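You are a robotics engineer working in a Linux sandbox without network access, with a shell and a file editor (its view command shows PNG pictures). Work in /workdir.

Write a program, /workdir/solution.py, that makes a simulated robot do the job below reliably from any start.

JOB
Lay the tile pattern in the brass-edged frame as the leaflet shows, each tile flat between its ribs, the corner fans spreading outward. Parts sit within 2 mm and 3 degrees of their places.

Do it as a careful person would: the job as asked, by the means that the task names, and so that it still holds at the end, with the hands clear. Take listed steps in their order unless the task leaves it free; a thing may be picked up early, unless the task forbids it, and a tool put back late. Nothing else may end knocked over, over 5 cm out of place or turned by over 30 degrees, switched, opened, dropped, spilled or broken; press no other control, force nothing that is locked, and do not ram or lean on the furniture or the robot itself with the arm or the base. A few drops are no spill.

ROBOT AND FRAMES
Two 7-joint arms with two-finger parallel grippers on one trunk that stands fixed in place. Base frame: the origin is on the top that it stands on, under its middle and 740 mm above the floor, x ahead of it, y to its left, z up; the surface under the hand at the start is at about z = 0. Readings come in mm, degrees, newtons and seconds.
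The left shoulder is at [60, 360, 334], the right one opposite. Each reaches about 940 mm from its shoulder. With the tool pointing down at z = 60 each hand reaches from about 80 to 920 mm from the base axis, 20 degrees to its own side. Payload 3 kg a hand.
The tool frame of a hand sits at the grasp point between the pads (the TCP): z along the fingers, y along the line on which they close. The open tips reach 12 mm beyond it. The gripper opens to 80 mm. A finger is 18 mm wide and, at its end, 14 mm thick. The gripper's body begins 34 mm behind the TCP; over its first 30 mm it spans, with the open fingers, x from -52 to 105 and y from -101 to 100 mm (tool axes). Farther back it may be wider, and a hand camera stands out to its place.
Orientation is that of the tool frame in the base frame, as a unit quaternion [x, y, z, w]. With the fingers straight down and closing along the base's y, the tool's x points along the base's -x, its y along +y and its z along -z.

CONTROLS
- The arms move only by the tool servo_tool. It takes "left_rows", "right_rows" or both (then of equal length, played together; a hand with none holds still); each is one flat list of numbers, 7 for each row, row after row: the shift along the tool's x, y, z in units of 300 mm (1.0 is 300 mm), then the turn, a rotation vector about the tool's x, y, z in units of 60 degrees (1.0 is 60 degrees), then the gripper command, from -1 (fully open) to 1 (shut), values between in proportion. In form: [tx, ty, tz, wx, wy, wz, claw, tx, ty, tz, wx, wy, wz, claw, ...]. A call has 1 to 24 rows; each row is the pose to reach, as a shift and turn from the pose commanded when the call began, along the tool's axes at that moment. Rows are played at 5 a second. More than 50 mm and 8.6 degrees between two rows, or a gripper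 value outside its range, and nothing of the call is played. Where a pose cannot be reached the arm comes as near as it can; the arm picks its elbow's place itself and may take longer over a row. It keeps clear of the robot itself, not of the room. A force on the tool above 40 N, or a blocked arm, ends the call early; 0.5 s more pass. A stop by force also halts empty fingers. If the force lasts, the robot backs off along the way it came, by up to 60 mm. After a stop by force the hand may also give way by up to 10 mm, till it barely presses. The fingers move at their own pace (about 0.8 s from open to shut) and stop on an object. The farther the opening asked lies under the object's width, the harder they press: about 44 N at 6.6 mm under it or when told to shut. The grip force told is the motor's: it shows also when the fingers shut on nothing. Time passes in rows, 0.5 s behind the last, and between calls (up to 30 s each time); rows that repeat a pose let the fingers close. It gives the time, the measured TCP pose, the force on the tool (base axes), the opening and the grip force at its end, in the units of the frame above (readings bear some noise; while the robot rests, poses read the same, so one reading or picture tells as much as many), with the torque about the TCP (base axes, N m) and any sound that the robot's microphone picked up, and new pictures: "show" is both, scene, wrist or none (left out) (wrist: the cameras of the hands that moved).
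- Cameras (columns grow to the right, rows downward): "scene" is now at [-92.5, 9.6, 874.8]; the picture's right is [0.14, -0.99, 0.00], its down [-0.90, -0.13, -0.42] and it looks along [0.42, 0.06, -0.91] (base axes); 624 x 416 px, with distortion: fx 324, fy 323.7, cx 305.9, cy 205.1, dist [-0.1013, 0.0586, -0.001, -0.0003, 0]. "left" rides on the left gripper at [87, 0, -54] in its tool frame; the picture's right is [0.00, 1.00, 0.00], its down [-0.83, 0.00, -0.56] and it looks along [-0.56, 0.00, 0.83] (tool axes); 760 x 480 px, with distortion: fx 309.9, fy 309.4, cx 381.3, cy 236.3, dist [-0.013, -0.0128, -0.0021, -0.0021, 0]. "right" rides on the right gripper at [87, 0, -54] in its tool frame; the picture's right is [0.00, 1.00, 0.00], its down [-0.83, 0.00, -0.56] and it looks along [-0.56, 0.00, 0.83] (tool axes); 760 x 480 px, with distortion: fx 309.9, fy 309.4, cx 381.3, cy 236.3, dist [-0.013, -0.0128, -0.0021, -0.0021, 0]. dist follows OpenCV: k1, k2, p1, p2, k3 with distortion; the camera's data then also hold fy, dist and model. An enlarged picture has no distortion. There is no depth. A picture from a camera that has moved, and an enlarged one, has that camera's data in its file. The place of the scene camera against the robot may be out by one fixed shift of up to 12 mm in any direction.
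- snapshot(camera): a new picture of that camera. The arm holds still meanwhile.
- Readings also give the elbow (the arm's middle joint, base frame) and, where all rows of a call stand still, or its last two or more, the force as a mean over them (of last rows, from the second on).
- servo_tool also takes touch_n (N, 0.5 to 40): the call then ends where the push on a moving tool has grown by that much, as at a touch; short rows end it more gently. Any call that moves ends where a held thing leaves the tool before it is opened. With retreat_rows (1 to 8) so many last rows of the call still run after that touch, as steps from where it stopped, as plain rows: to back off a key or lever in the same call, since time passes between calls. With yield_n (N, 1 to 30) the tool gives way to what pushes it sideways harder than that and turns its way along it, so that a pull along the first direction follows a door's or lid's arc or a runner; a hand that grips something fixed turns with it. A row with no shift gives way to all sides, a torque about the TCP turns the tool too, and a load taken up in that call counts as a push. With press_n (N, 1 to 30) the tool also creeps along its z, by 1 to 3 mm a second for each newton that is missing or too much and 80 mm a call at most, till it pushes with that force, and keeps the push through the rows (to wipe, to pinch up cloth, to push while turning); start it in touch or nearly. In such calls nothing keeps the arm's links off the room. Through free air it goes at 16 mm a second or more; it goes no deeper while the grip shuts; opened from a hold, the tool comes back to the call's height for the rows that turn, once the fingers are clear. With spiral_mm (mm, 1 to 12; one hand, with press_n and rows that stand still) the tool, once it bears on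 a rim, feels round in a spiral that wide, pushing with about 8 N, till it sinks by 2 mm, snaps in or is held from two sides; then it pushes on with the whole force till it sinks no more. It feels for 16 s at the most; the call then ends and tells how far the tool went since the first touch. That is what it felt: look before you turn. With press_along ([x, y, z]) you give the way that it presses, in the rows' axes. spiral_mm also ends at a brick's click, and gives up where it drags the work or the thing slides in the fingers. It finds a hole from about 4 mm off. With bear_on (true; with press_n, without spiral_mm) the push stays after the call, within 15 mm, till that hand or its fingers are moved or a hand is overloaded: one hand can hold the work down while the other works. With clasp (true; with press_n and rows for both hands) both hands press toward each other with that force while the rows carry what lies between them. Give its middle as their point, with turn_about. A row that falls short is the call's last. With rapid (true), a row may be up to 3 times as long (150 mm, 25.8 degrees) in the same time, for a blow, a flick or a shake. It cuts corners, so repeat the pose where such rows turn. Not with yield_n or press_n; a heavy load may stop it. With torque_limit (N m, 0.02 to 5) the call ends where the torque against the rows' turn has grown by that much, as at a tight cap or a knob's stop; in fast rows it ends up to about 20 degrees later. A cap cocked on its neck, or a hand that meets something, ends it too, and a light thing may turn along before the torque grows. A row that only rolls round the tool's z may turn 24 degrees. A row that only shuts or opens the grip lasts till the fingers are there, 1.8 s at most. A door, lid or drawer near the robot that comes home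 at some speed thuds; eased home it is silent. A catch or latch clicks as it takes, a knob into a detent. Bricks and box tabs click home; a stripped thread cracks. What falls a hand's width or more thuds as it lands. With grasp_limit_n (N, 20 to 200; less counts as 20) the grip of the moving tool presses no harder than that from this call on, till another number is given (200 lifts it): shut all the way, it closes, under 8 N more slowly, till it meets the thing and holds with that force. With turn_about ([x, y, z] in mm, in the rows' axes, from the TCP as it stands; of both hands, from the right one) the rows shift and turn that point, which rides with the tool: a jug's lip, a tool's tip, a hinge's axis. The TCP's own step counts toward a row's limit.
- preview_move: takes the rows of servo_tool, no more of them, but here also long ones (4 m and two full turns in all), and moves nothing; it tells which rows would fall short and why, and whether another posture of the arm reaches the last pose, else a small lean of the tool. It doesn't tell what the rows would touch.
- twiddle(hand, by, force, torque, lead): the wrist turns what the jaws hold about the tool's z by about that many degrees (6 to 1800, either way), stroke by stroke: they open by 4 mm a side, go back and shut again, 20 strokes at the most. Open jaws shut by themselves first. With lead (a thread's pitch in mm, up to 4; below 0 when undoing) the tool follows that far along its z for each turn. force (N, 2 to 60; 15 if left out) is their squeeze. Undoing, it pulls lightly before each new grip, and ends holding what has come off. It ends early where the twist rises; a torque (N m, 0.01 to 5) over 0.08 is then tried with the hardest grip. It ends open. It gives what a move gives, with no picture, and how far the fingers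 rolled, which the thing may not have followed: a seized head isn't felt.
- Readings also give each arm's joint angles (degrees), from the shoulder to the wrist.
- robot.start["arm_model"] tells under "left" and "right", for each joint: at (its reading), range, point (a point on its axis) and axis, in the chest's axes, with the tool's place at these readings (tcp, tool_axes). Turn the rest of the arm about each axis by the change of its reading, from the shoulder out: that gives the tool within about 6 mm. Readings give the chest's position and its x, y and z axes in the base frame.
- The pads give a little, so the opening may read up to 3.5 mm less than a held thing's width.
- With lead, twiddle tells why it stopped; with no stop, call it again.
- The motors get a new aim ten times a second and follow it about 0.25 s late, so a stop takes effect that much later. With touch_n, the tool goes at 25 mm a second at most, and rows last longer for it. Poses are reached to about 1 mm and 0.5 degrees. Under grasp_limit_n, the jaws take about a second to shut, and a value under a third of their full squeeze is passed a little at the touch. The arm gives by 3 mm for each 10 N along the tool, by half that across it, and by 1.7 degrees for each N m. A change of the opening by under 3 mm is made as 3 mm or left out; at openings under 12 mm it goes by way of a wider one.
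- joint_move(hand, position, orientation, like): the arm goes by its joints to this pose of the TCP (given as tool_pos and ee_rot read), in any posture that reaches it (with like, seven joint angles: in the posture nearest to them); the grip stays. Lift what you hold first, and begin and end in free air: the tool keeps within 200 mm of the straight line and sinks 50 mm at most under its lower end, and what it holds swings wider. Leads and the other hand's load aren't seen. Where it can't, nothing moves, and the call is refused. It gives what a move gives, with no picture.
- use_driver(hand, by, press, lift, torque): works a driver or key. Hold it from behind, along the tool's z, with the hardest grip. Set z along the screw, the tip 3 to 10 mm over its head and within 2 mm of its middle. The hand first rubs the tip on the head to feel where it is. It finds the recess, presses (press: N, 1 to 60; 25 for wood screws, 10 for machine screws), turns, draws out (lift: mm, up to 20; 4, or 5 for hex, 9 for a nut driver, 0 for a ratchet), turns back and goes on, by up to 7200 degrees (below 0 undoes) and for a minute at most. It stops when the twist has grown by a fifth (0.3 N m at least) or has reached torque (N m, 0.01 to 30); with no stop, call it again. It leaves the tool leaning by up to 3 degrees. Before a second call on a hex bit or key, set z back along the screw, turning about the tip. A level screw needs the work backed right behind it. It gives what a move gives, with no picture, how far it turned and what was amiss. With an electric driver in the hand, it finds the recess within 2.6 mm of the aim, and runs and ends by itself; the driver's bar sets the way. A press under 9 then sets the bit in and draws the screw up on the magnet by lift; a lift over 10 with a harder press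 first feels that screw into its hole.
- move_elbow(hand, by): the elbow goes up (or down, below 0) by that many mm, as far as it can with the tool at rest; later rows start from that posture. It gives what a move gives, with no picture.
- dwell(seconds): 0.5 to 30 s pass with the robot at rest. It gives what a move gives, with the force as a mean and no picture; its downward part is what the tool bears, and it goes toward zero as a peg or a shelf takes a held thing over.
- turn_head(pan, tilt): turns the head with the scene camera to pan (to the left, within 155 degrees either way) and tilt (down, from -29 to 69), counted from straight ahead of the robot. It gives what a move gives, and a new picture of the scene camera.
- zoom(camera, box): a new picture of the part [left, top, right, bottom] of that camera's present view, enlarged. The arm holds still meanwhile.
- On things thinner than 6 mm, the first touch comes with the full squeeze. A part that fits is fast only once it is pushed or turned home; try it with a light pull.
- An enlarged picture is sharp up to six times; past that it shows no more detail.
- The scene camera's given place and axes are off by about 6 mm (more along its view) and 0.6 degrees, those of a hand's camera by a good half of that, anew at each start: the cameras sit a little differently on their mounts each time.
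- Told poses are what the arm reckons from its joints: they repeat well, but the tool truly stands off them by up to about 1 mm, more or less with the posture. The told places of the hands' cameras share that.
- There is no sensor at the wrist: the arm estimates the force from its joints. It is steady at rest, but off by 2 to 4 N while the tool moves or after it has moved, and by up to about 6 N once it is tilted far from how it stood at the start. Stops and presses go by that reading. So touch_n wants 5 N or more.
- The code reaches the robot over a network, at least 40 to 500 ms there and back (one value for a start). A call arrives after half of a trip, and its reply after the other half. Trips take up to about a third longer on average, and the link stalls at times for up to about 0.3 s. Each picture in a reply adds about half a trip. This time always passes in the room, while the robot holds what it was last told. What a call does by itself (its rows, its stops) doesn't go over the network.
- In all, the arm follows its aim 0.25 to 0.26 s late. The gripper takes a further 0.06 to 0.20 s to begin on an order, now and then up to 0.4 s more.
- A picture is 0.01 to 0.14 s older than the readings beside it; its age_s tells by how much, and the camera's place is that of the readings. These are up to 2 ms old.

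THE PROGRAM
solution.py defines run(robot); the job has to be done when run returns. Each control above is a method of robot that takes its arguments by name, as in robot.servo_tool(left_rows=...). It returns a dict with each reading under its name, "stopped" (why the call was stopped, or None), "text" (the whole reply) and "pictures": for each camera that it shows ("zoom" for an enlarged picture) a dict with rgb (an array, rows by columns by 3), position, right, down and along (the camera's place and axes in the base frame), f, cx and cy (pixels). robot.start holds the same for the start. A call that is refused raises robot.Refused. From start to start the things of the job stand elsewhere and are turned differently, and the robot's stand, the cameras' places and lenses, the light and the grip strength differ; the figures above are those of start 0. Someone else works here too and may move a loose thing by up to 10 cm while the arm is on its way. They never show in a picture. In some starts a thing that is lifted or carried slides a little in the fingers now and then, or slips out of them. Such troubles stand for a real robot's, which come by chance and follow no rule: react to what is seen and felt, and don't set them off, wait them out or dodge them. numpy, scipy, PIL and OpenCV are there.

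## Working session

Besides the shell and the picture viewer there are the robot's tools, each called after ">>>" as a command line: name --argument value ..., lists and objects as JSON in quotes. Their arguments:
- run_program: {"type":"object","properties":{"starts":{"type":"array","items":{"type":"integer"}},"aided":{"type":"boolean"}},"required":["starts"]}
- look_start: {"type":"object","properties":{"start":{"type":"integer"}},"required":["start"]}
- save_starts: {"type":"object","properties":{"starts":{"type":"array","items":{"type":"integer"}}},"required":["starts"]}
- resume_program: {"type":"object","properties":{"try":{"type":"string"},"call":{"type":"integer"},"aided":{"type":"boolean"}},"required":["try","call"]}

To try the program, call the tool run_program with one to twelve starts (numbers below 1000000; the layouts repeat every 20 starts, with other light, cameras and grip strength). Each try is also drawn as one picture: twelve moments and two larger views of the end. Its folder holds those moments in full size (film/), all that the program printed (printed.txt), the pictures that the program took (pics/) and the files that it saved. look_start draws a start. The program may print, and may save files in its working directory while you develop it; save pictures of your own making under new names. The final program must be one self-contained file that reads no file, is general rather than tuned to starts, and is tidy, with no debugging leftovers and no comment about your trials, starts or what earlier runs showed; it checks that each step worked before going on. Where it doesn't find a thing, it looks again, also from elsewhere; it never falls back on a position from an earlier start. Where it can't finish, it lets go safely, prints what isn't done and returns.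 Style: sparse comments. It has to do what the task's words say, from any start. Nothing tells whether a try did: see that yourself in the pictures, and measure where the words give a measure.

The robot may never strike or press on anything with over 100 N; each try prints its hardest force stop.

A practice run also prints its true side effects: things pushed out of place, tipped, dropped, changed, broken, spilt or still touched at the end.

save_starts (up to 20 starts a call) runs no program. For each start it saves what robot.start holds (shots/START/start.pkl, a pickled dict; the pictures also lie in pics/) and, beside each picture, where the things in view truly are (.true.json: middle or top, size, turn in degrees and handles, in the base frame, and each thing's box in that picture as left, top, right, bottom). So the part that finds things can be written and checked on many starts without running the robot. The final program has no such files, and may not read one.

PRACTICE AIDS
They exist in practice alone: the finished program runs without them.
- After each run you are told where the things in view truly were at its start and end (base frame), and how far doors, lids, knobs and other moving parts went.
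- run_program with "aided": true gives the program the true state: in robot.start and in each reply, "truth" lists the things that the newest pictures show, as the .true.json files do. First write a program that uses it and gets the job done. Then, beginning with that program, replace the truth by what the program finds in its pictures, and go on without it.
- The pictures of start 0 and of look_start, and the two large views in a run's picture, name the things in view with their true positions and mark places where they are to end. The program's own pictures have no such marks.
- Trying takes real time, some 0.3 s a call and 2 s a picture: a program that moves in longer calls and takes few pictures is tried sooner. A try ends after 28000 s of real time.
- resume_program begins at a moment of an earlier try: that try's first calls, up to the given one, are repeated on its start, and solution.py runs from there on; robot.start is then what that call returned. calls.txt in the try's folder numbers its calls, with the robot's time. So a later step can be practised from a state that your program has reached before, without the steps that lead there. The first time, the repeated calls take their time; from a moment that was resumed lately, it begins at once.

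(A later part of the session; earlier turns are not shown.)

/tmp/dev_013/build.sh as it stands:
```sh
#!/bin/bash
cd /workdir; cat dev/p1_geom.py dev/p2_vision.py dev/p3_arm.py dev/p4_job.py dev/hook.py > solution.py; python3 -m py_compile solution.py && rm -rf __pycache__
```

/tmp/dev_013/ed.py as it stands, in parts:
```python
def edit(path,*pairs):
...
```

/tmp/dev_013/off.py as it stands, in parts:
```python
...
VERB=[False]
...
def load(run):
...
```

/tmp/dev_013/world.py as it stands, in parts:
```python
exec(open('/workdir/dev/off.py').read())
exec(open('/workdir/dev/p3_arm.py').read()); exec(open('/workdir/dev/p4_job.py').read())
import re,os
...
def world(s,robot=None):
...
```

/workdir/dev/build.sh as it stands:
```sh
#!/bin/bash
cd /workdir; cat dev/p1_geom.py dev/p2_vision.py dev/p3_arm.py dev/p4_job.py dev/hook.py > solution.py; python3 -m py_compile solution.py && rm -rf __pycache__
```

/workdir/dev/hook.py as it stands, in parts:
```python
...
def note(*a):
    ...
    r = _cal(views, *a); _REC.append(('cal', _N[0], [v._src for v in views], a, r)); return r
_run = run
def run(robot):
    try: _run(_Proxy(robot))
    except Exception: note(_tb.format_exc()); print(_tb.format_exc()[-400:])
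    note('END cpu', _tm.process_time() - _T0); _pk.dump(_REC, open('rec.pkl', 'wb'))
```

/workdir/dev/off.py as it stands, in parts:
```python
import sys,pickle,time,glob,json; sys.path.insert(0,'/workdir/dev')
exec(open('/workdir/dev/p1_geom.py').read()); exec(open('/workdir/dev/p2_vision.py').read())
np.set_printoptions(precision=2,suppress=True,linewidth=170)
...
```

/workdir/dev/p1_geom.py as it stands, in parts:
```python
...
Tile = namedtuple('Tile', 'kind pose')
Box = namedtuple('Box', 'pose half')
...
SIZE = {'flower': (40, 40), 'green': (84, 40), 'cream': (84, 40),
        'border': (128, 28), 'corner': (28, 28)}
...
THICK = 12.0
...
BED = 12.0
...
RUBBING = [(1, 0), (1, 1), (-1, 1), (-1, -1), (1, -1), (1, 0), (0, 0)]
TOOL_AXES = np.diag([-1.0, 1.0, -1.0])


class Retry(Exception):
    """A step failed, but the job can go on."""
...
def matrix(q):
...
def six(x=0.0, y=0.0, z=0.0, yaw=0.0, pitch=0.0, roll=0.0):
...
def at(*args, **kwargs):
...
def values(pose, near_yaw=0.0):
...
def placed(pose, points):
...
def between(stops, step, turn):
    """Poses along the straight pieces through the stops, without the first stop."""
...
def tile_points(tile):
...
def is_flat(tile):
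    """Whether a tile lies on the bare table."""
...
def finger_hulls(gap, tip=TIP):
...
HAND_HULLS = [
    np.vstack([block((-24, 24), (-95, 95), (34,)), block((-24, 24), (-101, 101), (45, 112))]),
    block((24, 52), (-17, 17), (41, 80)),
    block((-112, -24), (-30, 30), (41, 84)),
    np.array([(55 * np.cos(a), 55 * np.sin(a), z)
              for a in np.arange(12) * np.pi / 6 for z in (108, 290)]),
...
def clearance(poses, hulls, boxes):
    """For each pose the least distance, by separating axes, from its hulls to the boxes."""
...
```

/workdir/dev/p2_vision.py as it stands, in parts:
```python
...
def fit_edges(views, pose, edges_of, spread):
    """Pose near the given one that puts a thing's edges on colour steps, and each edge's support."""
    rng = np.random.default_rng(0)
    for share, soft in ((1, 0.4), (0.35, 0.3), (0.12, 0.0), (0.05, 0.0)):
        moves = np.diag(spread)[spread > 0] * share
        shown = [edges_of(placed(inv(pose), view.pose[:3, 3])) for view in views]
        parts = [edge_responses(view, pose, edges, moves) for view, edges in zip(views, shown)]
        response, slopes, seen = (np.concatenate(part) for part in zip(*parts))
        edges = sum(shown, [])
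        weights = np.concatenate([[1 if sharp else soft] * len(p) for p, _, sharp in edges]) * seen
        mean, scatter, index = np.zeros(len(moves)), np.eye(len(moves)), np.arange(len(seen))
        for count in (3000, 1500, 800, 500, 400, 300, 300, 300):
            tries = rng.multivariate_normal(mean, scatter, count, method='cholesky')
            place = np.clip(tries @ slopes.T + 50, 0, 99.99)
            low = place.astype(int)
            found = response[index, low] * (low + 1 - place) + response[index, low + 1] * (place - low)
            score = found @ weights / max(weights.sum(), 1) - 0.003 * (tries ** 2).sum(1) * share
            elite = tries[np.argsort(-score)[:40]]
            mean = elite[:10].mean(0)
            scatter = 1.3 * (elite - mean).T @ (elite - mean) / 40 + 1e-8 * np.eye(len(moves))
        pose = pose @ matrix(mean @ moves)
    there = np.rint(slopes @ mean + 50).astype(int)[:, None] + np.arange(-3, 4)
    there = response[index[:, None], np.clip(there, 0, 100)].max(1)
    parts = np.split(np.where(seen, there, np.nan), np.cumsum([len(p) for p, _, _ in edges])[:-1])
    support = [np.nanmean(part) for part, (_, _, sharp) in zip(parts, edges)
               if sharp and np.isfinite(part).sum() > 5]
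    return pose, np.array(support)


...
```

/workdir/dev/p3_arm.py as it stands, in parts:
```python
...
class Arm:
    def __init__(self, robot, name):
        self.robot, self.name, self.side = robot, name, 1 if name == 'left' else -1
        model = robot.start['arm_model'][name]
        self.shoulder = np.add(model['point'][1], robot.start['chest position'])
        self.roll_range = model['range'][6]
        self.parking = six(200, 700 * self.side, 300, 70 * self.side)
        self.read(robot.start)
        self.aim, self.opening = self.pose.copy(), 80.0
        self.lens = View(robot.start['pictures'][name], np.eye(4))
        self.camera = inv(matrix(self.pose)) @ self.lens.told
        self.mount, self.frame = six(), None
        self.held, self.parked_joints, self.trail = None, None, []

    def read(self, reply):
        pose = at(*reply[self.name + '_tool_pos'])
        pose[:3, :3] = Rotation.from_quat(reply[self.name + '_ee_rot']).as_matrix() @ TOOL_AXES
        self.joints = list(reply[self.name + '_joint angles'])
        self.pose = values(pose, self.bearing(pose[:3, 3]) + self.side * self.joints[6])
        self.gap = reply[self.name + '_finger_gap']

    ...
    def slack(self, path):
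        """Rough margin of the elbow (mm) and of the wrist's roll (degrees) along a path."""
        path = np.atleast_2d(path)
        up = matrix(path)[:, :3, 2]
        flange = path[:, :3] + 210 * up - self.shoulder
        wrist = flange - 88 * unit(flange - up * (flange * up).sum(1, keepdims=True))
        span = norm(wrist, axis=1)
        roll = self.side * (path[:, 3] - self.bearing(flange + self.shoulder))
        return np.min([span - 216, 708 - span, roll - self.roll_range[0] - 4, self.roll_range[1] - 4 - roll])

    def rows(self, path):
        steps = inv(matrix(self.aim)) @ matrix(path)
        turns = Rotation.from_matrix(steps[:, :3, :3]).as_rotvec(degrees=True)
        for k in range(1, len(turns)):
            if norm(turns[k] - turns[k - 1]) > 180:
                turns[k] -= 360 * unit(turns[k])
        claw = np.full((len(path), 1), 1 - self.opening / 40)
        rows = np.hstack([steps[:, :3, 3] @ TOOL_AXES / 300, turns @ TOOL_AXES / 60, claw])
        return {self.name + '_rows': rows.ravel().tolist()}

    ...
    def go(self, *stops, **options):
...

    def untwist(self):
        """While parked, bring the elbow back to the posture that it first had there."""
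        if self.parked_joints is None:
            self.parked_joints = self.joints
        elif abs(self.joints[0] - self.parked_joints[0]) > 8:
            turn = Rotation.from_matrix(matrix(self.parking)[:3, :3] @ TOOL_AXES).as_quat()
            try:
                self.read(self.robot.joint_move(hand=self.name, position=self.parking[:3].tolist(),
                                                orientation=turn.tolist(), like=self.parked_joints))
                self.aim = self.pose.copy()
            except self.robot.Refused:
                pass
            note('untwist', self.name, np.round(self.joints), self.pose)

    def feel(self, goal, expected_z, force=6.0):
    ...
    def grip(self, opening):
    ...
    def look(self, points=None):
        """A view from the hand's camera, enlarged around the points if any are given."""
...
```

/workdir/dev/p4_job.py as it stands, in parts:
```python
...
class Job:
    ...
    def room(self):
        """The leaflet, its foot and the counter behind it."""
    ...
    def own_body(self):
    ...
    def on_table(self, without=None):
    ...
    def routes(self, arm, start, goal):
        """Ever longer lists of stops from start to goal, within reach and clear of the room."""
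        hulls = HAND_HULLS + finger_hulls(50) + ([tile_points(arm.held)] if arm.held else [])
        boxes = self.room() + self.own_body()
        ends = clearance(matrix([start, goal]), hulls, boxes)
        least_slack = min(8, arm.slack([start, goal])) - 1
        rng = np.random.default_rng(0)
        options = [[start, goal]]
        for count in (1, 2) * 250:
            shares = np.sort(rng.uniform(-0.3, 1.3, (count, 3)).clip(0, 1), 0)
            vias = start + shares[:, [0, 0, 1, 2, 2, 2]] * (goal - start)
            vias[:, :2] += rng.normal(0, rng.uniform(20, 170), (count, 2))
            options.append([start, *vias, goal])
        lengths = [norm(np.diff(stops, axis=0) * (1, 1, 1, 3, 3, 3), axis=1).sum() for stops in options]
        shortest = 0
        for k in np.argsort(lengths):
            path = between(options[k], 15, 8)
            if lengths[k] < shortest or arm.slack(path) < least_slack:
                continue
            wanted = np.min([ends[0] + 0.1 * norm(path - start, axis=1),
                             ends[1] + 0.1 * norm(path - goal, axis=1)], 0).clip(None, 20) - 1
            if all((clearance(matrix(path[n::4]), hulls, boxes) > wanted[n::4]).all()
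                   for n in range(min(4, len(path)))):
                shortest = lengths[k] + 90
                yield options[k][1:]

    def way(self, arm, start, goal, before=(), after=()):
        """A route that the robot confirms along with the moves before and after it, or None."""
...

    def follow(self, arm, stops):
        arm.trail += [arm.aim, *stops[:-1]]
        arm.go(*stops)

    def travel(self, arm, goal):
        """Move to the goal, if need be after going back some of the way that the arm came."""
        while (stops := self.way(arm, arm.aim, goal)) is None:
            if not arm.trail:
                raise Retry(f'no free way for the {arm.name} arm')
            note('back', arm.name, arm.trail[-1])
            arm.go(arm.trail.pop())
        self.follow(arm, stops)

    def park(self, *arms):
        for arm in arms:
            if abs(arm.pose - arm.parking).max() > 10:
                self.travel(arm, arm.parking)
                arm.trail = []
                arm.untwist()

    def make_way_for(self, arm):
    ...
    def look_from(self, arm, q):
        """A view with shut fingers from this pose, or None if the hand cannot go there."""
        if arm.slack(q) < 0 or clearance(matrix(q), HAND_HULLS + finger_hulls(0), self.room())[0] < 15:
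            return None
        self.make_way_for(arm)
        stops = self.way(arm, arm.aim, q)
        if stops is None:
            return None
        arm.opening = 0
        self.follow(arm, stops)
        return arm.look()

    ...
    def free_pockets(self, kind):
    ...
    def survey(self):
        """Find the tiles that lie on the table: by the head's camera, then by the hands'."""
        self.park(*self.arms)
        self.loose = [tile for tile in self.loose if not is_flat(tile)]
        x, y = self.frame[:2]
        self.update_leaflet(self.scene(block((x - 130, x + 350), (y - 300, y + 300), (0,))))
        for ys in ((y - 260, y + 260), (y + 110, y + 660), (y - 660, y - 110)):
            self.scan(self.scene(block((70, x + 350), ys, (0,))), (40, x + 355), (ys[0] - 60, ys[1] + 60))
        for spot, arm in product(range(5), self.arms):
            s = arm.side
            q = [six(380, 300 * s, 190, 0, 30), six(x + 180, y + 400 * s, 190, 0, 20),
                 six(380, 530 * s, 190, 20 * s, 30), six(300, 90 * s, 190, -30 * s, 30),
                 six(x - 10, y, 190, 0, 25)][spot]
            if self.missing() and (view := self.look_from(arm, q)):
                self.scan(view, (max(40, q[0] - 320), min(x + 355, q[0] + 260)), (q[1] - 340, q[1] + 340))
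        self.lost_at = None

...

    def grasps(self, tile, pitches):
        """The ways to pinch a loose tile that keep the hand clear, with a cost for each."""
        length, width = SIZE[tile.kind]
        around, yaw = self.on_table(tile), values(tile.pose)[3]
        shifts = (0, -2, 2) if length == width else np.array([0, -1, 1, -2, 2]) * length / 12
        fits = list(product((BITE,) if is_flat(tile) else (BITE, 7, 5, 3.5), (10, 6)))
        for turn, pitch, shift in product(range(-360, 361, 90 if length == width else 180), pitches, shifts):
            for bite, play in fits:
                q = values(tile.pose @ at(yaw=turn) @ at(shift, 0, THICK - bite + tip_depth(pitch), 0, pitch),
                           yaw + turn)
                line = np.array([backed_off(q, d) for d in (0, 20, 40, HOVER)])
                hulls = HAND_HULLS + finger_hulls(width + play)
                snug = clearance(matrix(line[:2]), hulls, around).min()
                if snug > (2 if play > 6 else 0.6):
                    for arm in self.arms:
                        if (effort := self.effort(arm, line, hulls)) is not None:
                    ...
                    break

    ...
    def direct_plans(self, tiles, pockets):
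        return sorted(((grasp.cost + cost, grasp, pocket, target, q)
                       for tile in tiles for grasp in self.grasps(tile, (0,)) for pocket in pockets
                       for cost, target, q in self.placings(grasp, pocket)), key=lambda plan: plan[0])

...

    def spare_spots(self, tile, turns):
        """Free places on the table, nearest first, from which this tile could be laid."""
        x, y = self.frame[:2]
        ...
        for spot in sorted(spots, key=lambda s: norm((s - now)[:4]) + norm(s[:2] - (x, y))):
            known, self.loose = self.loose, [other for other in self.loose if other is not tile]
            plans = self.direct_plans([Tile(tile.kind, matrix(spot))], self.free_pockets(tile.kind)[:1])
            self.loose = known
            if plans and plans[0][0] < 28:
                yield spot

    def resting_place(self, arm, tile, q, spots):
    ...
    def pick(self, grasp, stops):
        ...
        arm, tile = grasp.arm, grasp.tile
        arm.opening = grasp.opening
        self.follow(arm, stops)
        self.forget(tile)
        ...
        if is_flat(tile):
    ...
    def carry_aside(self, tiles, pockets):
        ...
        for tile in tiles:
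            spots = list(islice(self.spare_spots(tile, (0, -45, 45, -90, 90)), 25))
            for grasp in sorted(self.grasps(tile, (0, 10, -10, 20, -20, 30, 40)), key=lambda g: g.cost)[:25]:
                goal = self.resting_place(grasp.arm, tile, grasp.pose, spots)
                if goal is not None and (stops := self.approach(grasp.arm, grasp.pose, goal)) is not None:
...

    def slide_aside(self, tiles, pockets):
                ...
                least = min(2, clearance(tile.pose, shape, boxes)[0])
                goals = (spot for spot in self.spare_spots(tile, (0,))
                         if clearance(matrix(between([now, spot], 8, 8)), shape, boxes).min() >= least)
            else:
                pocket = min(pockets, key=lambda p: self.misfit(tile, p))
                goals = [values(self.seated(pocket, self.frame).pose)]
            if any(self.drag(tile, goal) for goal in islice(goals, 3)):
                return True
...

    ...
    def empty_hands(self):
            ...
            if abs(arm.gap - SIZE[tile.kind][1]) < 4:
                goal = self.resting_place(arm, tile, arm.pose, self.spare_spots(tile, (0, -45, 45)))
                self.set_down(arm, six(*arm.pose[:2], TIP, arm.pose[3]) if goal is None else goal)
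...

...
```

```bash
cd /workdir; python3 - <<'E'
import sys; sys.path.insert(0,'dev')
from ed import edit
edit('p3_arm.py',
("""        model = robot.start['arm_model'][name]
        self.shoulder = np.add(model['point'][1], robot.start['chest position'])
        self.roll_range = model['range'][6]
""","""        self.model = {key: np.array(value) for key, value in robot.start['arm_model'][name].items()}
        self.chest = at(*robot.start['chest position'])
        self.shoulder = placed(self.chest, self.model['point'][1])
"""),
("self.held, self.parked_joints, self.trail = None, None, []","self.held, self.parked_joints = None, None"),
("self.joints = list(reply[self.name + '_joint angles'])","self.joints = np.array(reply[self.name + '_joint angles'])"),
("""        return np.min([span - 216, 708 - span, roll - self.roll_range[0] - 4, self.roll_range[1] - 4 - roll])
""","""        least, most = self.model['range'][6]
        return np.min([span - 216, 708 - span, roll - least - 4, most - 4 - roll])

    def hand_poses(self, postures):
        \"\"\"Where rows of joint angles put the hand.\"\"\"
        poses = at(*self.model['tcp'])
        poses[:3, :3] = Rotation.from_matrix(self.model['tool_axes'].T @ TOOL_AXES).as_matrix()
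        turns = (postures - self.model['at']).T
        for turn, axis, point in zip(turns[::-1], self.model['axis'][::-1], self.model['point'][::-1]):
            step = np.tile(at(*point), (len(turn), 1, 1))
            step[:, :3, :3] = Rotation.from_rotvec(np.outer(turn, axis), degrees=True).as_matrix()
            poses = step @ at(*-point) @ poses
        return self.chest @ poses
"""),
("""    def untwist(self):
        \"\"\"While parked, bring the elbow back to the posture that it first had there.\"\"\"
        if self.parked_joints is None:
            self.parked_joints = self.joints
        elif abs(self.joints[0] - self.parked_joints[0]) > 8:
            turn = Rotation.from_matrix(matrix(self.parking)[:3, :3] @ TOOL_AXES).as_quat()
            try:
                self.read(self.robot.joint_move(hand=self.name, position=self.parking[:3].tolist(),
                                                orientation=turn.tolist(), like=self.parked_joints))
                self.aim = self.pose.copy()
            except self.robot.Refused:
                pass
            note('untwist', self.name, np.round(self.joints), self.pose)
""","""    def take_postures(self, postures):
        \"\"\"Go through rows of joint angles, as far as the robot agrees to.\"\"\"
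        for joints, pose in zip(postures, self.hand_poses(postures)):
            turn = Rotation.from_matrix(pose[:3, :3] @ TOOL_AXES).as_quat()
            try:
                self.read(self.robot.joint_move(hand=self.name, position=pose[:3, 3].tolist(),
                                                orientation=turn.tolist(), like=joints.tolist()))
            except self.robot.Refused as e:
                note('REFUSED', e)
                return
            self.aim = self.pose.copy()
            note('posture', self.name, np.round(joints), np.round(self.joints - joints), self.pose - values(pose, self.pose[3]))
            if abs(self.joints - joints).max() > 25:
                return
"""))
edit('p4_job.py',
("""        hulls = HAND_HULLS + finger_hulls(50) + ([tile_points(arm.held)] if arm.held else [])
        boxes = self.room() + self.own_body()
""","""        hulls, boxes = arm.hulls(), self.room() + self.own_body()
"""),
("""    def follow(self, arm, stops):
        arm.trail += [arm.aim, *stops[:-1]]
        arm.go(*stops)

    def travel(self, arm, goal):
        \"\"\"Move to the goal, if need be after going back some of the way that the arm came.\"\"\"
        while (stops := self.way(arm, arm.aim, goal)) is None:
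            if not arm.trail:
                raise Retry(f'no free way for the {arm.name} arm')
            note('back', arm.name, arm.trail[-1])
            arm.go(arm.trail.pop())
        self.follow(arm, stops)

    def park(self, *arms):
        for arm in arms:
            if abs(arm.pose - arm.parking).max() > 10:
                self.travel(arm, arm.parking)
                arm.trail = []
                arm.untwist()
""","""    def unwind(self, arm):
        \"\"\"Bring the arm by its joints back to its parked posture, keeping clear of the room.\"\"\"
        boxes = self.room() + self.own_body() + [Box(at(), (2000, 2000, BED + THICK))]
        low, high = (arm.model['range'] + (3, -3)).T
        for scatter in np.linspace(0, 50, 600):
            if abs(arm.joints - arm.parked_joints).max() < 12:
                return
            via = arm.joints + RANDOM.uniform(0.1, 0.6) * (arm.parked_joints - arm.joints)
            via = np.clip(via + RANDOM.normal(0, scatter, 7), low, high)
            postures = between([arm.joints, via, arm.parked_joints], 3, 6)
            poses = arm.hand_poses(postures)
            free = clearance(poses, arm.hulls(), boxes)
            now = clearance(arm.hand_poses(arm.joints[None]), arm.hulls(), boxes)
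            if (free > np.minimum(now + np.arange(len(free)), 40)).all() and abs(poses[:, :2, 3]).max() < 760:
                note('unwind', arm.name, scatter, len(postures))
                arm.take_postures(postures[::-6][::-1])
        raise Retry(f'the {arm.name} arm cannot get back to its parked posture')

    def travel(self, arm, goal):
        stops = self.way(arm, arm.aim, goal)
        if stops is None:
            self.unwind(arm)
            stops = self.way(arm, arm.aim, goal)
        if stops is None:
            raise Retry(f'no free way for the {arm.name} arm')
        arm.go(*stops)

    def park(self, *arms):
        for arm in arms:
            if abs(arm.pose - arm.parking).max() > 25:
                self.travel(arm, arm.parking)
            self.unwind(arm)
"""),
("""        arm.opening = 0
        self.follow(arm, stops)
        return arm.look()""","""        arm.opening = 0
        arm.go(*stops)
        return arm.look()"""),
("""            arm.untwist()
            note('parked', arm.joints)""","""            arm.parked_joints = arm.joints
            note('parked', arm.joints)"""),
("""        arm.opening = grasp.opening
        self.follow(arm, stops)""","""        arm.opening = grasp.opening
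        arm.go(*stops)"""),
("""            arm.opening = 0
            self.follow(arm, stops)""","""            arm.opening = 0
            arm.go(*stops)"""),
("""                    self.follow(arm, stops)""","""                    arm.go(*stops)"""),
("""        rng = np.random.default_rng(0)
        options = [[start, goal]]""","""        options = [[start, goal]]"""),
("np.sort(rng.uniform(-0.3","np.sort(RANDOM.uniform(-0.3"),
("rng.normal(0, rng.uniform(20, 170)","RANDOM.normal(0, RANDOM.uniform(20, 170)"),
("""        x, y = self.frame[:2]
        now = values(tile.pose)
        spots = np.array([six(sx, y + sy, 0, now[3] + turn) for sx, sy, turn in
                          product(np.arange(190, x + 70, 25), np.arange(-400, 401, 25), turns)])
""","""        x, y = self.frame[:2]
        now = values(tile.pose)
        spots = np.array([six(sx, y + sy, 0, now[3] + turn) for sx, sy, turn in
                          product(np.arange(190, x + 200, 25), np.arange(-500, 501, 25), turns)])
"""),
("""            known, self.loose = self.loose, [other for other in self.loose if other is not tile]
            plans = self.direct_plans([Tile(tile.kind, matrix(spot))], self.free_pockets(tile.kind)[:1])
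            self.loose = known
            if plans and plans[0][0] < 28:
                yield spot
""","""            if self.difficulty(tile, spot, (0,)) < 20:
                yield spot
"""),
("""    def spare_spots(self, tile, turns):""","""    def difficulty(self, tile, spot, pitches):
        \"\"\"The cost of the best pinch if the tile lay on this spot.\"\"\"
        grasps = self.grasps(Tile(tile.kind, matrix(spot)), self.on_table(tile), pitches)
        return min((grasp.cost for grasp in grasps), default=np.inf)

    def spare_spots(self, tile):"""),
("np.arange(-500, 501, 25), turns)","np.arange(-500, 501, 25), (0, -45, 45, -90, 90))"),
("def grasps(self, tile, pitches):","def grasps(self, tile, around, pitches):"),
("""        around, yaw = self.on_table(tile), values(tile.pose)[3]
        shifts""","""        yaw = values(tile.pose)[3]
        shifts"""),
("for grasp in self.grasps(tile, (0,)) for pocket in pockets","for grasp in self.grasps(tile, self.on_table(tile), (0,))\n                       for pocket in pockets"),
("""            spots = list(islice(self.spare_spots(tile, (0, -45, 45, -90, 90)), 25))
            for grasp in sorted(self.grasps(tile, (0, 10, -10, 20, -20, 30, 40)), key=lambda g: g.cost)[:25]:
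""","""            spots = list(islice(self.spare_spots(tile), 40))
            grasps = self.grasps(tile, self.on_table(tile), (0, 10, -10, 20, -20, 30, 40))
            for grasp in sorted(grasps, key=lambda g: g.cost)[:25]:
"""),
("self.spare_spots(tile, (0, -45, 45)))","self.spare_spots(tile))"),
("""                goals = (spot for spot in self.spare_spots(tile, (0,))
                         if clearance(matrix(between([now, spot], 8, 8)), shape, boxes).min() >= least)
""","""                ring = [now + far * six(np.cos(a), np.sin(a))
                        for far in (35, 60, 90) for a in np.arange(16) * np.pi / 8]
                goals = sorted((spot for spot in ring
                                if clearance(matrix(between([now, spot], 8, 8)), shape, boxes).min() >= least),
                               key=lambda spot: self.difficulty(tile, spot, (0, 20, -20, 40)))
"""),
("for goal in islice(goals, 3)","for goal in goals[:3]"),
)
edit('p3_arm.py',("""    def rows(self, path):""","""    def hulls(self):
        return HAND_HULLS + finger_hulls(50) + ([tile_points(self.held)] if self.held else [])

    def rows(self, path):"""))
edit('p1_geom.py',("TOOL_AXES = np.diag([-1.0, 1.0, -1.0])\n","TOOL_AXES = np.diag([-1.0, 1.0, -1.0])\nRANDOM = np.random.default_rng(0)\n"))
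s=open('dev/p2_vision.py').read().replace("    rng = np.random.default_rng(0)\n","").replace("rng.","RANDOM.")
open('dev/p2_vision.py','w').write(s)
E
cat > dev/t26.py <<'E'
exec(open('/workdir/dev/world.py').read())
job=world(1)
tile=[t for t in job.loose if abs(t.pose[0,3]-180)<3][0]
t=time.time()
spots=list(islice(job.spare_spots(tile),40))
print(time.time()-t,len(spots)); print(np.array(spots)[::4])
job.drag=lambda tile,goal: print(goal,job.difficulty(tile,goal,(0,20,-20,40)))
t=time.time(); job.slide_aside([tile],[]); print(time.time()-t)
# FK check and unwinding
job=world(10); R=[r for r in load('014_start10') if r[0]=='call' and 'time' in r[4]]
for arm in job.arms:
    E=[]
    for r in R[::7]:
        arm.read(r[4]); E.append(values(inv(matrix(arm.pose))@arm.hand_poses(arm.joints[None])[0]))
    print(abs(np.array(E)).max(0))
VERB[0]=True
arm=job.arms[0]; arm.parked_joints=np.array([-30,-37,-36,152,-24,61,22.])
def tp(p):
    print(np.array([values(x) for x in arm.hand_poses(p)]).round()); arm.joints=p[-1]
arm.take_postures=tp
for n in (592,605,613,622):
    arm.read([r for r in R if r[1]==n][0][4]); t=time.time(); job.unwind(arm); print(time.time()-t)
E
python3 dev/t26.py
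```

```text
5.242324352264404 40
[[ 265.  325.    0.  -14.    0.    0.]
 [ 240.  600.    0. -104.    0.    0.]
 [ 240.  600.    0. -149.    0.    0.]
 [ 290.  600.    0. -149.    0.    0.]
 [ 215.  625.    0.  -59.    0.    0.]
 [ 240.  625.    0. -104.    0.    0.]
 [ 265.  625.    0. -104.    0.    0.]
 [ 215.  625.    0.   31.    0.    0.]
 [ 290.  625.    0.  -14.    0.    0.]
 [ 265.  625.    0.   31.    0.    0.]]
[263.15 328.56   0.   -59.     0.     0.  ] 21.204522829711635
[240. 363.   0. -59.   0.   0.] 33.74512156126772
[235.43 340.04   0.   -59.     0.     0.  ] 34.10999537810849
9.161183834075928
[0.8  1.05 0.75 0.11 0.19 0.12]
[0.78 0.87 0.81 0.19 0.16 0.09]
unwind left 3.01 65
[[ 587.  268.   96. -104.  -23.   -3.]
 [ 580.  336.  125.  -83.  -25.   -8.]
 [ 565.  402.  155.  -61.  -26.  -14.]
 [ 544.  466.  193.  -44.  -24.  -16.]
 [ 514.  526.  228.  -28.  -22.  -17.]
 [ 474.  579.  258.  -12.  -18.  -17.]
 [ 426.  622.  281.    3.  -14.  -16.]
 [ 373.  656.  297.   19.  -10.  -14.]
 [ 317.  681.  306.   36.   -6.  -10.]
 [ 259.  696.  308.   53.   -3.   -6.]
 [ 200.  702.  304.   70.   -1.    0.]]
0.5878918170928955
unwind left 0.0 66
[[482. 171.  99. -61. -32.  -2.]
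 [539. 218. 147. -45. -42.  -8.]
 [577. 278. 199. -28. -49. -18.]
 [591. 344. 249. -12. -51. -29.]
 [583. 412. 291.   0. -49. -37.]
 [555. 475. 321.   9. -44. -40.]
 [512. 533. 335.  16. -36. -38.]
 [455. 586. 335.  24. -26. -33.]
 [385. 634. 326.  35. -15. -26.]
 [299. 674. 313.  51.  -6. -14.]
 [200. 702. 304.  70.  -1.   0.]]
0.017792463302612305
unwind left 2.17 65
[[527. 246.  87. -74. -26.   6.]
 [578. 322. 129. -57. -37.   9.]
 [603. 400. 179. -40. -47.   6.]
 [609. 473. 235. -23. -56.  -3.]
 [599. 535. 299.  -4. -62. -18.]
 [566. 581. 348.  12. -60. -32.]
 [518. 614. 374.  20. -52. -37.]
 [459. 639. 375.  26. -39. -35.]
 [389. 663. 356.  35. -24. -29.]
 [303. 685. 328.  49.  -9. -17.]
 [200. 702. 304.  70.  -1.   0.]]
0.42990708351135254
unwind left 0.0 50
[[318. 521. 200.   8. -13.   3.]
 [347. 605. 218.  16. -28.   7.]
 [377. 666. 254.  25. -42.   1.]
 [399. 699. 295.  35. -49. -14.]
 [406. 705. 326.  43. -47. -28.]
 [393. 697. 339.  46. -37. -33.]
 [354. 688. 332.  47. -22. -30.]
 [290. 688. 315.  54.  -8. -19.]
 [200. 702. 304.  70.  -1.   0.]]
0.01201939582824707
```

```bash
cd /workdir; python3 - <<'E'
s=open('dev/hook.py').read()
s=s.replace("_run = run\n","""_INJ = [None]; _PD, _PM, _PS = 0.3, 0.3, 0.08
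_lay = Job.lay
def _lay2(s, arm, pocket, target, yaw):
    g = _INJ[0]
    if g is not None:
        u = g.uniform()
        if u < _PD:
            end = values(target @ at(z=26) @ inv(arm.held.pose), yaw)
            k = g.uniform(0.45, 1.0); q = arm.aim + k * (end - arm.aim); q[2] = end[2]; q[:2] += g.normal(0, 6, 2)
            s.travel(arm, q); note('INJECT drop', arm.held.kind, q)
            arm.grip(SIZE[arm.held.kind][1] + 10)
            raise Retry('injected drop')
        if u < _PD + _PM:
            a = g.uniform(0, 6.28); d = g.uniform(2, 4.0)
            note('INJECT misplace', d * np.cos(a), d * np.sin(a))
            target = at(d * np.cos(a), d * np.sin(a)) @ target
    return _lay(s, arm, pocket, target, yaw)
Job.lay = _lay2
_cs = Job.carry_straight
def _cs2(s, tiles, pockets):
    g = _INJ[0]
    if g is not None and g.uniform() < _PS and is_flat(tiles[0]):
        note('INJECT slide')
        if s.slide_aside(tiles, pockets): return True
    return _cs(s, tiles, pockets)
Job.carry_straight = _cs2
_run = run
""")
s=s.replace("def run(robot):\n","def run(robot):\n    if 'truth' in robot.start: _INJ[0] = np.random.default_rng(int(sum(abs(v) for v in robot.start['left_tool_pos']) * 10) + _SEED)\n")
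s=s.replace("_INJ = [None];","_SEED = 0; _INJ = [None];")
open('dev/hook.py','w').write(s)
E
dev/build.sh
```

```text
(no output)
```

>>> run_program --starts '[1,6,8,9,11,15]' --aided true

```text
start 1: the program ran to its end; ended at 1702 s after 1985 calls; force stops 0; side effects: none; picture: runs/015_start1/film.png
truly, at the start (base frame, mm): flower tile middle [413.0, 344.0, 6.0], turned -122.0 degrees; oblong tile middle [180.0, 363.0, 6.0], turned -59.0 degrees; border tile middle [318.0, 486.0, 6.0], turned 12.0 degrees; corner tile middle [342.0, -53.0, 6.0], turned -156.0 degrees; oblong tile middle [131.0, 31.0, 6.0], turned 118.0 degrees; border tile middle [389.0, 579.0, 6.0], turned 28.0 degrees; corner tile middle [451.0, -118.0, 6.0], turned -4.0 degrees; oblong tile middle [238.0, -45.0, 6.0], turned -115.0 degrees; border tile middle [235.0, -182.0, 6.0], turned -6.0 degrees; corner tile middle [485.0, 460.0, 6.0], turned -120.0 degrees; oblong tile middle [307.0, 400.0, 6.0], turned 161.0 degrees; border tile middle [322.0, -261.0, 6.0], turned -9.0 degrees; corner tile middle [315.0, -107.0, 6.0], turned 72.0 degrees; leaflet middle [554.0, 150.0, 133.0], turned -90.0 degrees
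truly, at the end (base frame, mm): flower tile middle [305.0, 150.0, 18.0], turned -90.0 degrees; oblong tile middle [180.0, 363.0, 6.0], turned -59.0 degrees; border tile middle [318.0, 486.0, 6.0], turned 12.0 degrees; corner tile middle [342.0, -53.0, 6.0], turned -156.0 degrees; oblong tile middle [131.0, 31.0, 6.0], turned 118.0 degrees; border tile middle [389.0, 579.0, 6.0], turned 28.0 degrees; corner tile middle [451.0, -118.0, 6.0], turned -4.0 degrees; oblong tile middle [349.0, 128.0, 18.0], turned -90.0 degrees; border tile middle [235.0, -182.0, 6.0], turned -6.0 degrees; corner tile middle [485.0, 460.0, 6.0], turned -120.0 degrees; oblong tile middle [307.0, 400.0, 6.0], turned 161.0 degrees; border tile middle [322.0, -261.0, 6.0], turned -9.0 degrees; corner tile middle [315.0, -107.0, 6.0], turned 72.0 degrees
Trying again: no way to take a green tile
Trying again: no way to take a green tile
Trying again: no way to take a green tile
Trying again: no way to take a green tile
Trying again: no way to take a green tile
Trying again: no way to take a green tile
Trying again: no way to take a green tile
Trying again: no way to take a green tile
Trying again: no way to take a green tile
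Trying again: no way to take a green tile
Trying again: no way to take a green tile
Trying again: no way to take a green tile
Trying again: no way to take a green tile
Trying again: no way to take a green tile
Not finished, since the work makes no headway. Still to lay: green, cream, cream, border, border, border, border, corner, corner, corner, corner.

start 6: the program ran to its end; ended at 3834 s after 2742 calls; force stops 4, the hardest at 40 N; side effects: none; picture: runs/015_start6/film.png
truly, at the start (base frame, mm): flower tile middle [477.0, 226.0, 6.0], turned -84.0 degrees; oblong tile middle [240.0, 179.0, 6.0], turned -85.0 degrees; border tile middle [408.0, 363.0, 6.0], turned 2.0 degrees; corner tile middle [446.0, -184.0, 6.0], turned 15.0 degrees; oblong tile middle [229.0, -139.0, 6.0], turned -127.0 degrees; border tile middle [458.0, 483.0, 6.0], turned -22.0 degrees; corner tile middle [515.0, -226.0, 6.0], turned -3.0 degrees; oblong tile middle [351.0, -148.0, 6.0], turned -110.0 degrees; border tile middle [373.0, -265.0, 6.0], turned -2.0 degrees; corner tile middle [588.0, 333.0, 6.0], turned -60.0 degrees; oblong tile middle [378.0, 250.0, 6.0], turned -104.0 degrees; border tile middle [409.0, -322.0, 6.0], turned 6.0 degrees; corner tile middle [519.0, -277.0, 6.0], turned 88.0 degrees; leaflet middle [647.0, 45.0, 133.0], turned -90.0 degrees
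truly, at the end (base frame, mm): flower tile middle [405.0, 49.0, 18.0], turned -90.0 degrees; oblong tile middle [450.0, 28.0, 18.0], turned -90.0 degrees; border tile middle [405.0, 132.0, 18.0], turned 0.0 degrees; corner tile middle [446.0, -184.0, 6.0], turned 15.0 degrees; oblong tile middle [428.0, 93.0, 18.0], turned -180.0 degrees; border tile middle [324.0, 49.0, 18.0], turned -90.0 degrees; corner tile middle [515.0, -226.0, 6.0], turned -3.0 degrees; oblong tile middle [362.0, 73.0, 18.0], turned -90.0 degrees; border tile middle [403.0, -113.0, 6.0], turned 1.0 degrees; corner tile middle [588.0, 333.0, 6.0], turned -60.0 degrees; oblong tile middle [383.0, 5.0, 18.0], turned 180.0 degrees; border tile middle [405.0, -32.0, 18.0], turned 0.0 degrees; corner tile middle [519.0, -277.0, 6.0], turned 88.0 degrees
Trying again: injected drop
Trying again: something is in the way of the fingers
Trying again: something is in the way of the fingers
Trying again: the right arm stopped: the arm fell short
Trying again: the cream tile is not where it was
Trying again: the cream tile is not where it was
Trying again: the cream tile is not where it was
Trying again: the cream tile is not where it was
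Trying again: the cream tile is not where it was
Trying again: the cream tile is not where it was
Trying again: the cream tile is not where it was
Trying again: the cream tile is not where it was
Trying again: the cream tile is not where it was
Trying again: the cream tile is not where it was
Trying again: the cream tile is not where it was
Trying again: the cream tile is not where it was
Trying again: injected drop
Trying again: injected drop
Trying again: the border tile does not lie flat
Trying again: no border tile is in sight
Trying again: no border tile is in sight
Trying again: no border tile is in sight
Trying again: no border tile is in sight
Trying again: no border tile is in sight
Trying again: no border tile is in sight
Trying again: no border tile is in sight
Trying again: no border tile is in sight
Trying again: no border tile is in sight
Trying again: no border tile is in sight
Trying again: no border tile is in sight
Trying again: no border tile is in sight
Trying again: no border tile is in sight
Not finished, since the work makes no headway. Still to lay: border, corner, corner, corner, corner.

start 8: the program ran to its end; ended at 4325 s after 2308 calls; force stops 4, the hardest at 40 N; side effects: none; picture: runs/015_start8/film.png
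truly, at the start (base frame, mm): flower tile middle [436.0, 227.0, 6.0], turned -60.0 degrees; oblong tile middle [259.0, 224.0, 6.0], turned -104.0 degrees; border tile middle [422.0, 366.0, 6.0], turned 161.0 degrees; corner tile middle [513.0, -114.0, 6.0], turned -106.0 degrees; oblong tile middle [358.0, -198.0, 6.0], turned -77.0 degrees; border tile middle [494.0, 472.0, 6.0], turned 40.0 degrees; corner tile middle [547.0, -216.0, 6.0], turned 52.0 degrees; oblong tile middle [433.0, -161.0, 6.0], turned -77.0 degrees; border tile middle [409.0, -292.0, 6.0], turned -10.0 degrees; corner tile middle [537.0, 383.0, 6.0], turned 83.0 degrees; oblong tile middle [338.0, 238.0, 6.0], turned -106.0 degrees; border tile middle [360.0, -395.0, 6.0], turned -19.0 degrees; corner tile middle [604.0, -250.0, 6.0], turned 84.0 degrees; leaflet middle [654.0, 50.0, 133.0], turned -90.0 degrees
truly, at the end (base frame, mm): flower tile middle [405.0, 50.0, 18.0], turned -90.0 degrees; oblong tile middle [449.0, 28.0, 18.0], turned -90.0 degrees; border tile middle [406.0, 131.0, 18.0], turned 180.0 degrees; corner tile middle [492.0, -124.0, 6.0], turned 53.0 degrees; oblong tile middle [383.0, 7.0, 18.0], turned 0.0 degrees; border tile middle [405.0, -31.0, 18.0], turned 0.0 degrees; corner tile middle [486.0, 133.0, 18.0], turned 0.0 degrees; oblong tile middle [361.0, 72.0, 18.0], turned -90.0 degrees; border tile middle [486.0, 50.0, 18.0], turned 90.0 degrees; corner tile middle [323.0, 132.0, 18.0], turned 90.0 degrees; oblong tile middle [427.0, 94.0, 18.0], turned 180.0 degrees; border tile middle [323.0, 51.0, 18.0], turned -91.0 degrees; corner tile middle [323.0, -32.0, 18.0], turned -180.0 degrees
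Trying again: injected drop
Trying again: injected drop
Trying again: the fingers missed the cream tile
Trying again: the cream tile does not lie flat
Trying again: the cream tile does not lie flat
Trying again: injected drop
Trying again: injected drop
Trying again: injected drop
Trying again: no corner tile is in sight
Trying again: no corner tile is in sight
Trying again: no corner tile is in sight
Trying again: no corner tile is in sight
Trying again: no corner tile is in sight
Trying again: no corner tile is in sight
Trying again: no corner tile is in sight
Trying again: no corner tile is in sight
Trying again: no corner tile is in sight
Trying again: no corner tile is in sight
Trying again: no corner tile is in sight
Trying again: no corner tile is in sight
Trying again: no corner tile is in sight
Trying again: no corner tile is in sight
Not finished, since the work makes no headway. Still to lay: corner.

start 9: the program ran to its end; ended at 4109 s after 2523 calls; force stops 1, the hardest at 40 N; side effects: none; picture: runs/015_start9/film.png
truly, at the start (base frame, mm): flower tile middle [507.0, 268.0, 6.0], turned -85.0 degrees; oblong tile middle [278.0, 324.0, 6.0], turned -82.0 degrees; border tile middle [399.0, 427.0, 6.0], turned 2.0 degrees; corner tile middle [497.0, -62.0, 6.0], turned -90.0 degrees; oblong tile middle [229.0, -59.0, 6.0], turned -127.0 degrees; border tile middle [367.0, 500.0, 6.0], turned 7.0 degrees; corner tile middle [478.0, -223.0, 6.0], turned -13.0 degrees; oblong tile middle [428.0, -104.0, 6.0], turned -103.0 degrees; border tile middle [377.0, -214.0, 6.0], turned 3.0 degrees; corner tile middle [555.0, 351.0, 6.0], turned -78.0 degrees; oblong tile middle [417.0, 290.0, 6.0], turned -114.0 degrees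; border tile middle [321.0, -266.0, 6.0], turned -3.0 degrees; corner tile middle [530.0, -243.0, 6.0], turned 117.0 degrees; leaflet middle [654.0, 100.0, 133.0], turned -90.0 degrees
truly, at the end (base frame, mm): flower tile middle [405.0, 100.0, 18.0], turned -90.0 degrees; oblong tile middle [449.0, 78.0, 18.0], turned -90.0 degrees; border tile middle [323.0, 99.0, 18.0], turned -90.0 degrees; corner tile middle [487.0, 18.0, 18.0], turned -90.0 degrees; oblong tile middle [383.0, 57.0, 18.0], turned -180.0 degrees; border tile middle [404.0, 181.0, 18.0], turned 0.0 degrees; corner tile middle [324.0, 181.0, 18.0], turned 90.0 degrees; oblong tile middle [362.0, 121.0, 18.0], turned -90.0 degrees; border tile middle [406.0, 18.0, 18.0], turned 0.0 degrees; corner tile middle [323.0, 18.0, 18.0], turned -180.0 degrees; oblong tile middle [428.0, 144.0, 18.0], turned -179.0 degrees; border tile middle [487.0, 100.0, 18.0], turned 90.0 degrees; corner tile middle [388.0, 28.0, 30.0], turned 99.0 degrees
Trying again: injected drop
Trying again: injected drop
Trying again: injected drop
Trying again: injected drop
Trying again: no corner tile is in sight
Trying again: no corner tile is in sight
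Trying again: no corner tile is in sight
Trying again: the corner tile is not where it was
Trying again: no corner tile is in sight
Trying again: no corner tile is in sight
Trying again: no corner tile is in sight
Trying again: no corner tile is in sight
Trying again: no corner tile is in sight
Trying again: no corner tile is in sight
Trying again: no corner tile is in sight
Trying again: no corner tile is in sight
Trying again: no corner tile is in sight
Trying again: no corner tile is in sight
Not finished, since the work makes no headway. Still to lay: corner.

start 11: the program ran to its end; ended at 1007 s after 715 calls; force stops 1, the hardest at 40 N; side effects: none; picture: runs/015_start11/film.png
truly, at the start (base frame, mm): flower tile middle [483.0, 200.0, 6.0], turned -173.0 degrees; oblong tile middle [292.0, 177.0, 6.0], turned -74.0 degrees; border tile middle [485.0, 342.0, 6.0], turned -2.0 degrees; corner tile middle [499.0, -191.0, 6.0], turned -95.0 degrees; oblong tile middle [290.0, -201.0, 6.0], turned -77.0 degrees; border tile middle [290.0, 360.0, 6.0], turned -34.0 degrees; corner tile middle [514.0, -289.0, 6.0], turned 5.0 degrees; oblong tile middle [441.0, -252.0, 6.0], turned -81.0 degrees; border tile middle [379.0, -340.0, 6.0], turned -8.0 degrees; corner tile middle [478.0, 267.0, 6.0], turned -101.0 degrees; oblong tile middle [416.0, 226.0, 6.0], turned -93.0 degrees; border tile middle [522.0, -422.0, 6.0], turned 8.0 degrees; corner tile middle [605.0, -289.0, 6.0], turned 97.0 degrees; leaflet middle [643.0, 1.0, 133.0], turned -88.0 degrees
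truly, at the end (base frame, mm): flower tile middle [406.0, 0.0, 18.0], turned 180.0 degrees; oblong tile middle [361.0, 23.0, 18.0], turned -90.0 degrees; border tile middle [485.0, 342.0, 6.0], turned -2.0 degrees; corner tile middle [499.0, -191.0, 6.0], turned -95.0 degrees; oblong tile middle [376.0, -35.0, 30.0], turned -26.0 degrees; border tile middle [290.0, 360.0, 6.0], turned -34.0 degrees; corner tile middle [514.0, -289.0, 6.0], turned 5.0 degrees; oblong tile middle [448.0, -22.0, 18.0], turned -90.0 degrees; border tile middle [379.0, -340.0, 6.0], turned -8.0 degrees; corner tile middle [478.0, 267.0, 6.0], turned -101.0 degrees; oblong tile middle [383.0, -44.0, 18.0], turned -180.0 degrees; border tile middle [522.0, -422.0, 6.0], turned 8.0 degrees; corner tile middle [605.0, -289.0, 6.0], turned 97.0 degrees
Trying again: the left arm stopped: stopped in row 3 (left hand): the held thing left the tool; the commanded pose is now the measured one
Trying again: the flower tile is not where it was
Trying again: injected drop
Trying again: injected drop
Trying again: injected drop
Trying again: the cream tile is not where it was
Trying again: the cream tile is not where it was
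Trying again: the cream tile is not where it was
Trying again: the cream tile is not where it was
Trying again: the cream tile is not where it was
Trying again: the cream tile is not where it was
Trying again: the cream tile is not where it was
Trying again: the cream tile is not where it was
Trying again: the cream tile is not where it was
Trying again: the cream tile is not where it was
Trying again: the cream tile is not where it was
Trying again: the cream tile is not where it was
Not finished, since the work makes no headway. Still to lay: cream, border, border, border, border, corner, corner, corner, corner.

start 15: the program ran to its end; ended at 3440 s after 1798 calls; force stops 4, the hardest at 40 N; side effects: none; picture: runs/015_start15/film.png
truly, at the start (base frame, mm): flower tile middle [507.0, 264.0, 6.0], turned -97.0 degrees; oblong tile middle [268.0, 260.0, 6.0], turned -73.0 degrees; border tile middle [358.0, 369.0, 6.0], turned -4.0 degrees; corner tile middle [465.0, -141.0, 6.0], turned -119.0 degrees; oblong tile middle [222.0, -146.0, 6.0], turned 41.0 degrees; border tile middle [518.0, 427.0, 6.0], turned -168.0 degrees; corner tile middle [588.0, -229.0, 6.0], turned -6.0 degrees; oblong tile middle [371.0, -167.0, 6.0], turned -77.0 degrees; border tile middle [430.0, -288.0, 6.0], turned -2.0 degrees; corner tile middle [445.0, 277.0, 6.0], turned -76.0 degrees; oblong tile middle [370.0, 247.0, 6.0], turned -120.0 degrees; border tile middle [459.0, -394.0, 6.0], turned -31.0 degrees; corner tile middle [567.0, -325.0, 6.0], turned 97.0 degrees; leaflet middle [654.0, 50.0, 133.0], turned -90.0 degrees
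truly, at the end (base frame, mm): flower tile middle [405.0, 50.0, 18.0], turned -90.0 degrees; oblong tile middle [450.0, 28.0, 18.0], turned -90.0 degrees; border tile middle [358.0, 369.0, 6.0], turned -4.0 degrees; corner tile middle [467.0, -148.0, 6.0], turned -118.0 degrees; oblong tile middle [383.0, 5.0, 18.0], turned 0.0 degrees; border tile middle [405.0, 132.0, 18.0], turned 180.0 degrees; corner tile middle [588.0, -229.0, 6.0], turned -6.0 degrees; oblong tile middle [362.0, 73.0, 18.0], turned -90.0 degrees; border tile middle [411.0, -120.0, 6.0], turned 17.0 degrees; corner tile middle [445.0, 277.0, 6.0], turned -76.0 degrees; oblong tile middle [427.0, 94.0, 18.0], turned -179.0 degrees; border tile middle [328.0, -148.0, 15.0], turned -8.0 degrees; corner tile middle [567.0, -325.0, 6.0], turned 97.0 degrees
Trying again: the green tile does not lie flat
Trying again: the cream tile does not lie flat
Trying again: injected drop
Trying again: the cream tile does not lie flat
Trying again: injected drop
Trying again: injected drop
Trying again: injected drop
Trying again: the border tile is not where it was
Trying again: the border tile is not where it was
Trying again: the border tile is not where it was
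Trying again: the border tile is not where it was
Trying again: the border tile is not where it was
Trying again: the border tile is not where it was
Trying again: the border tile is not where it was
Trying again: the border tile is not where it was
Trying again: the border tile is not where it was
Trying again: the border tile is not where it was
Not finished, since the work makes no headway. Still to lay: border, border, border, corner, corner, corner, corner.
```

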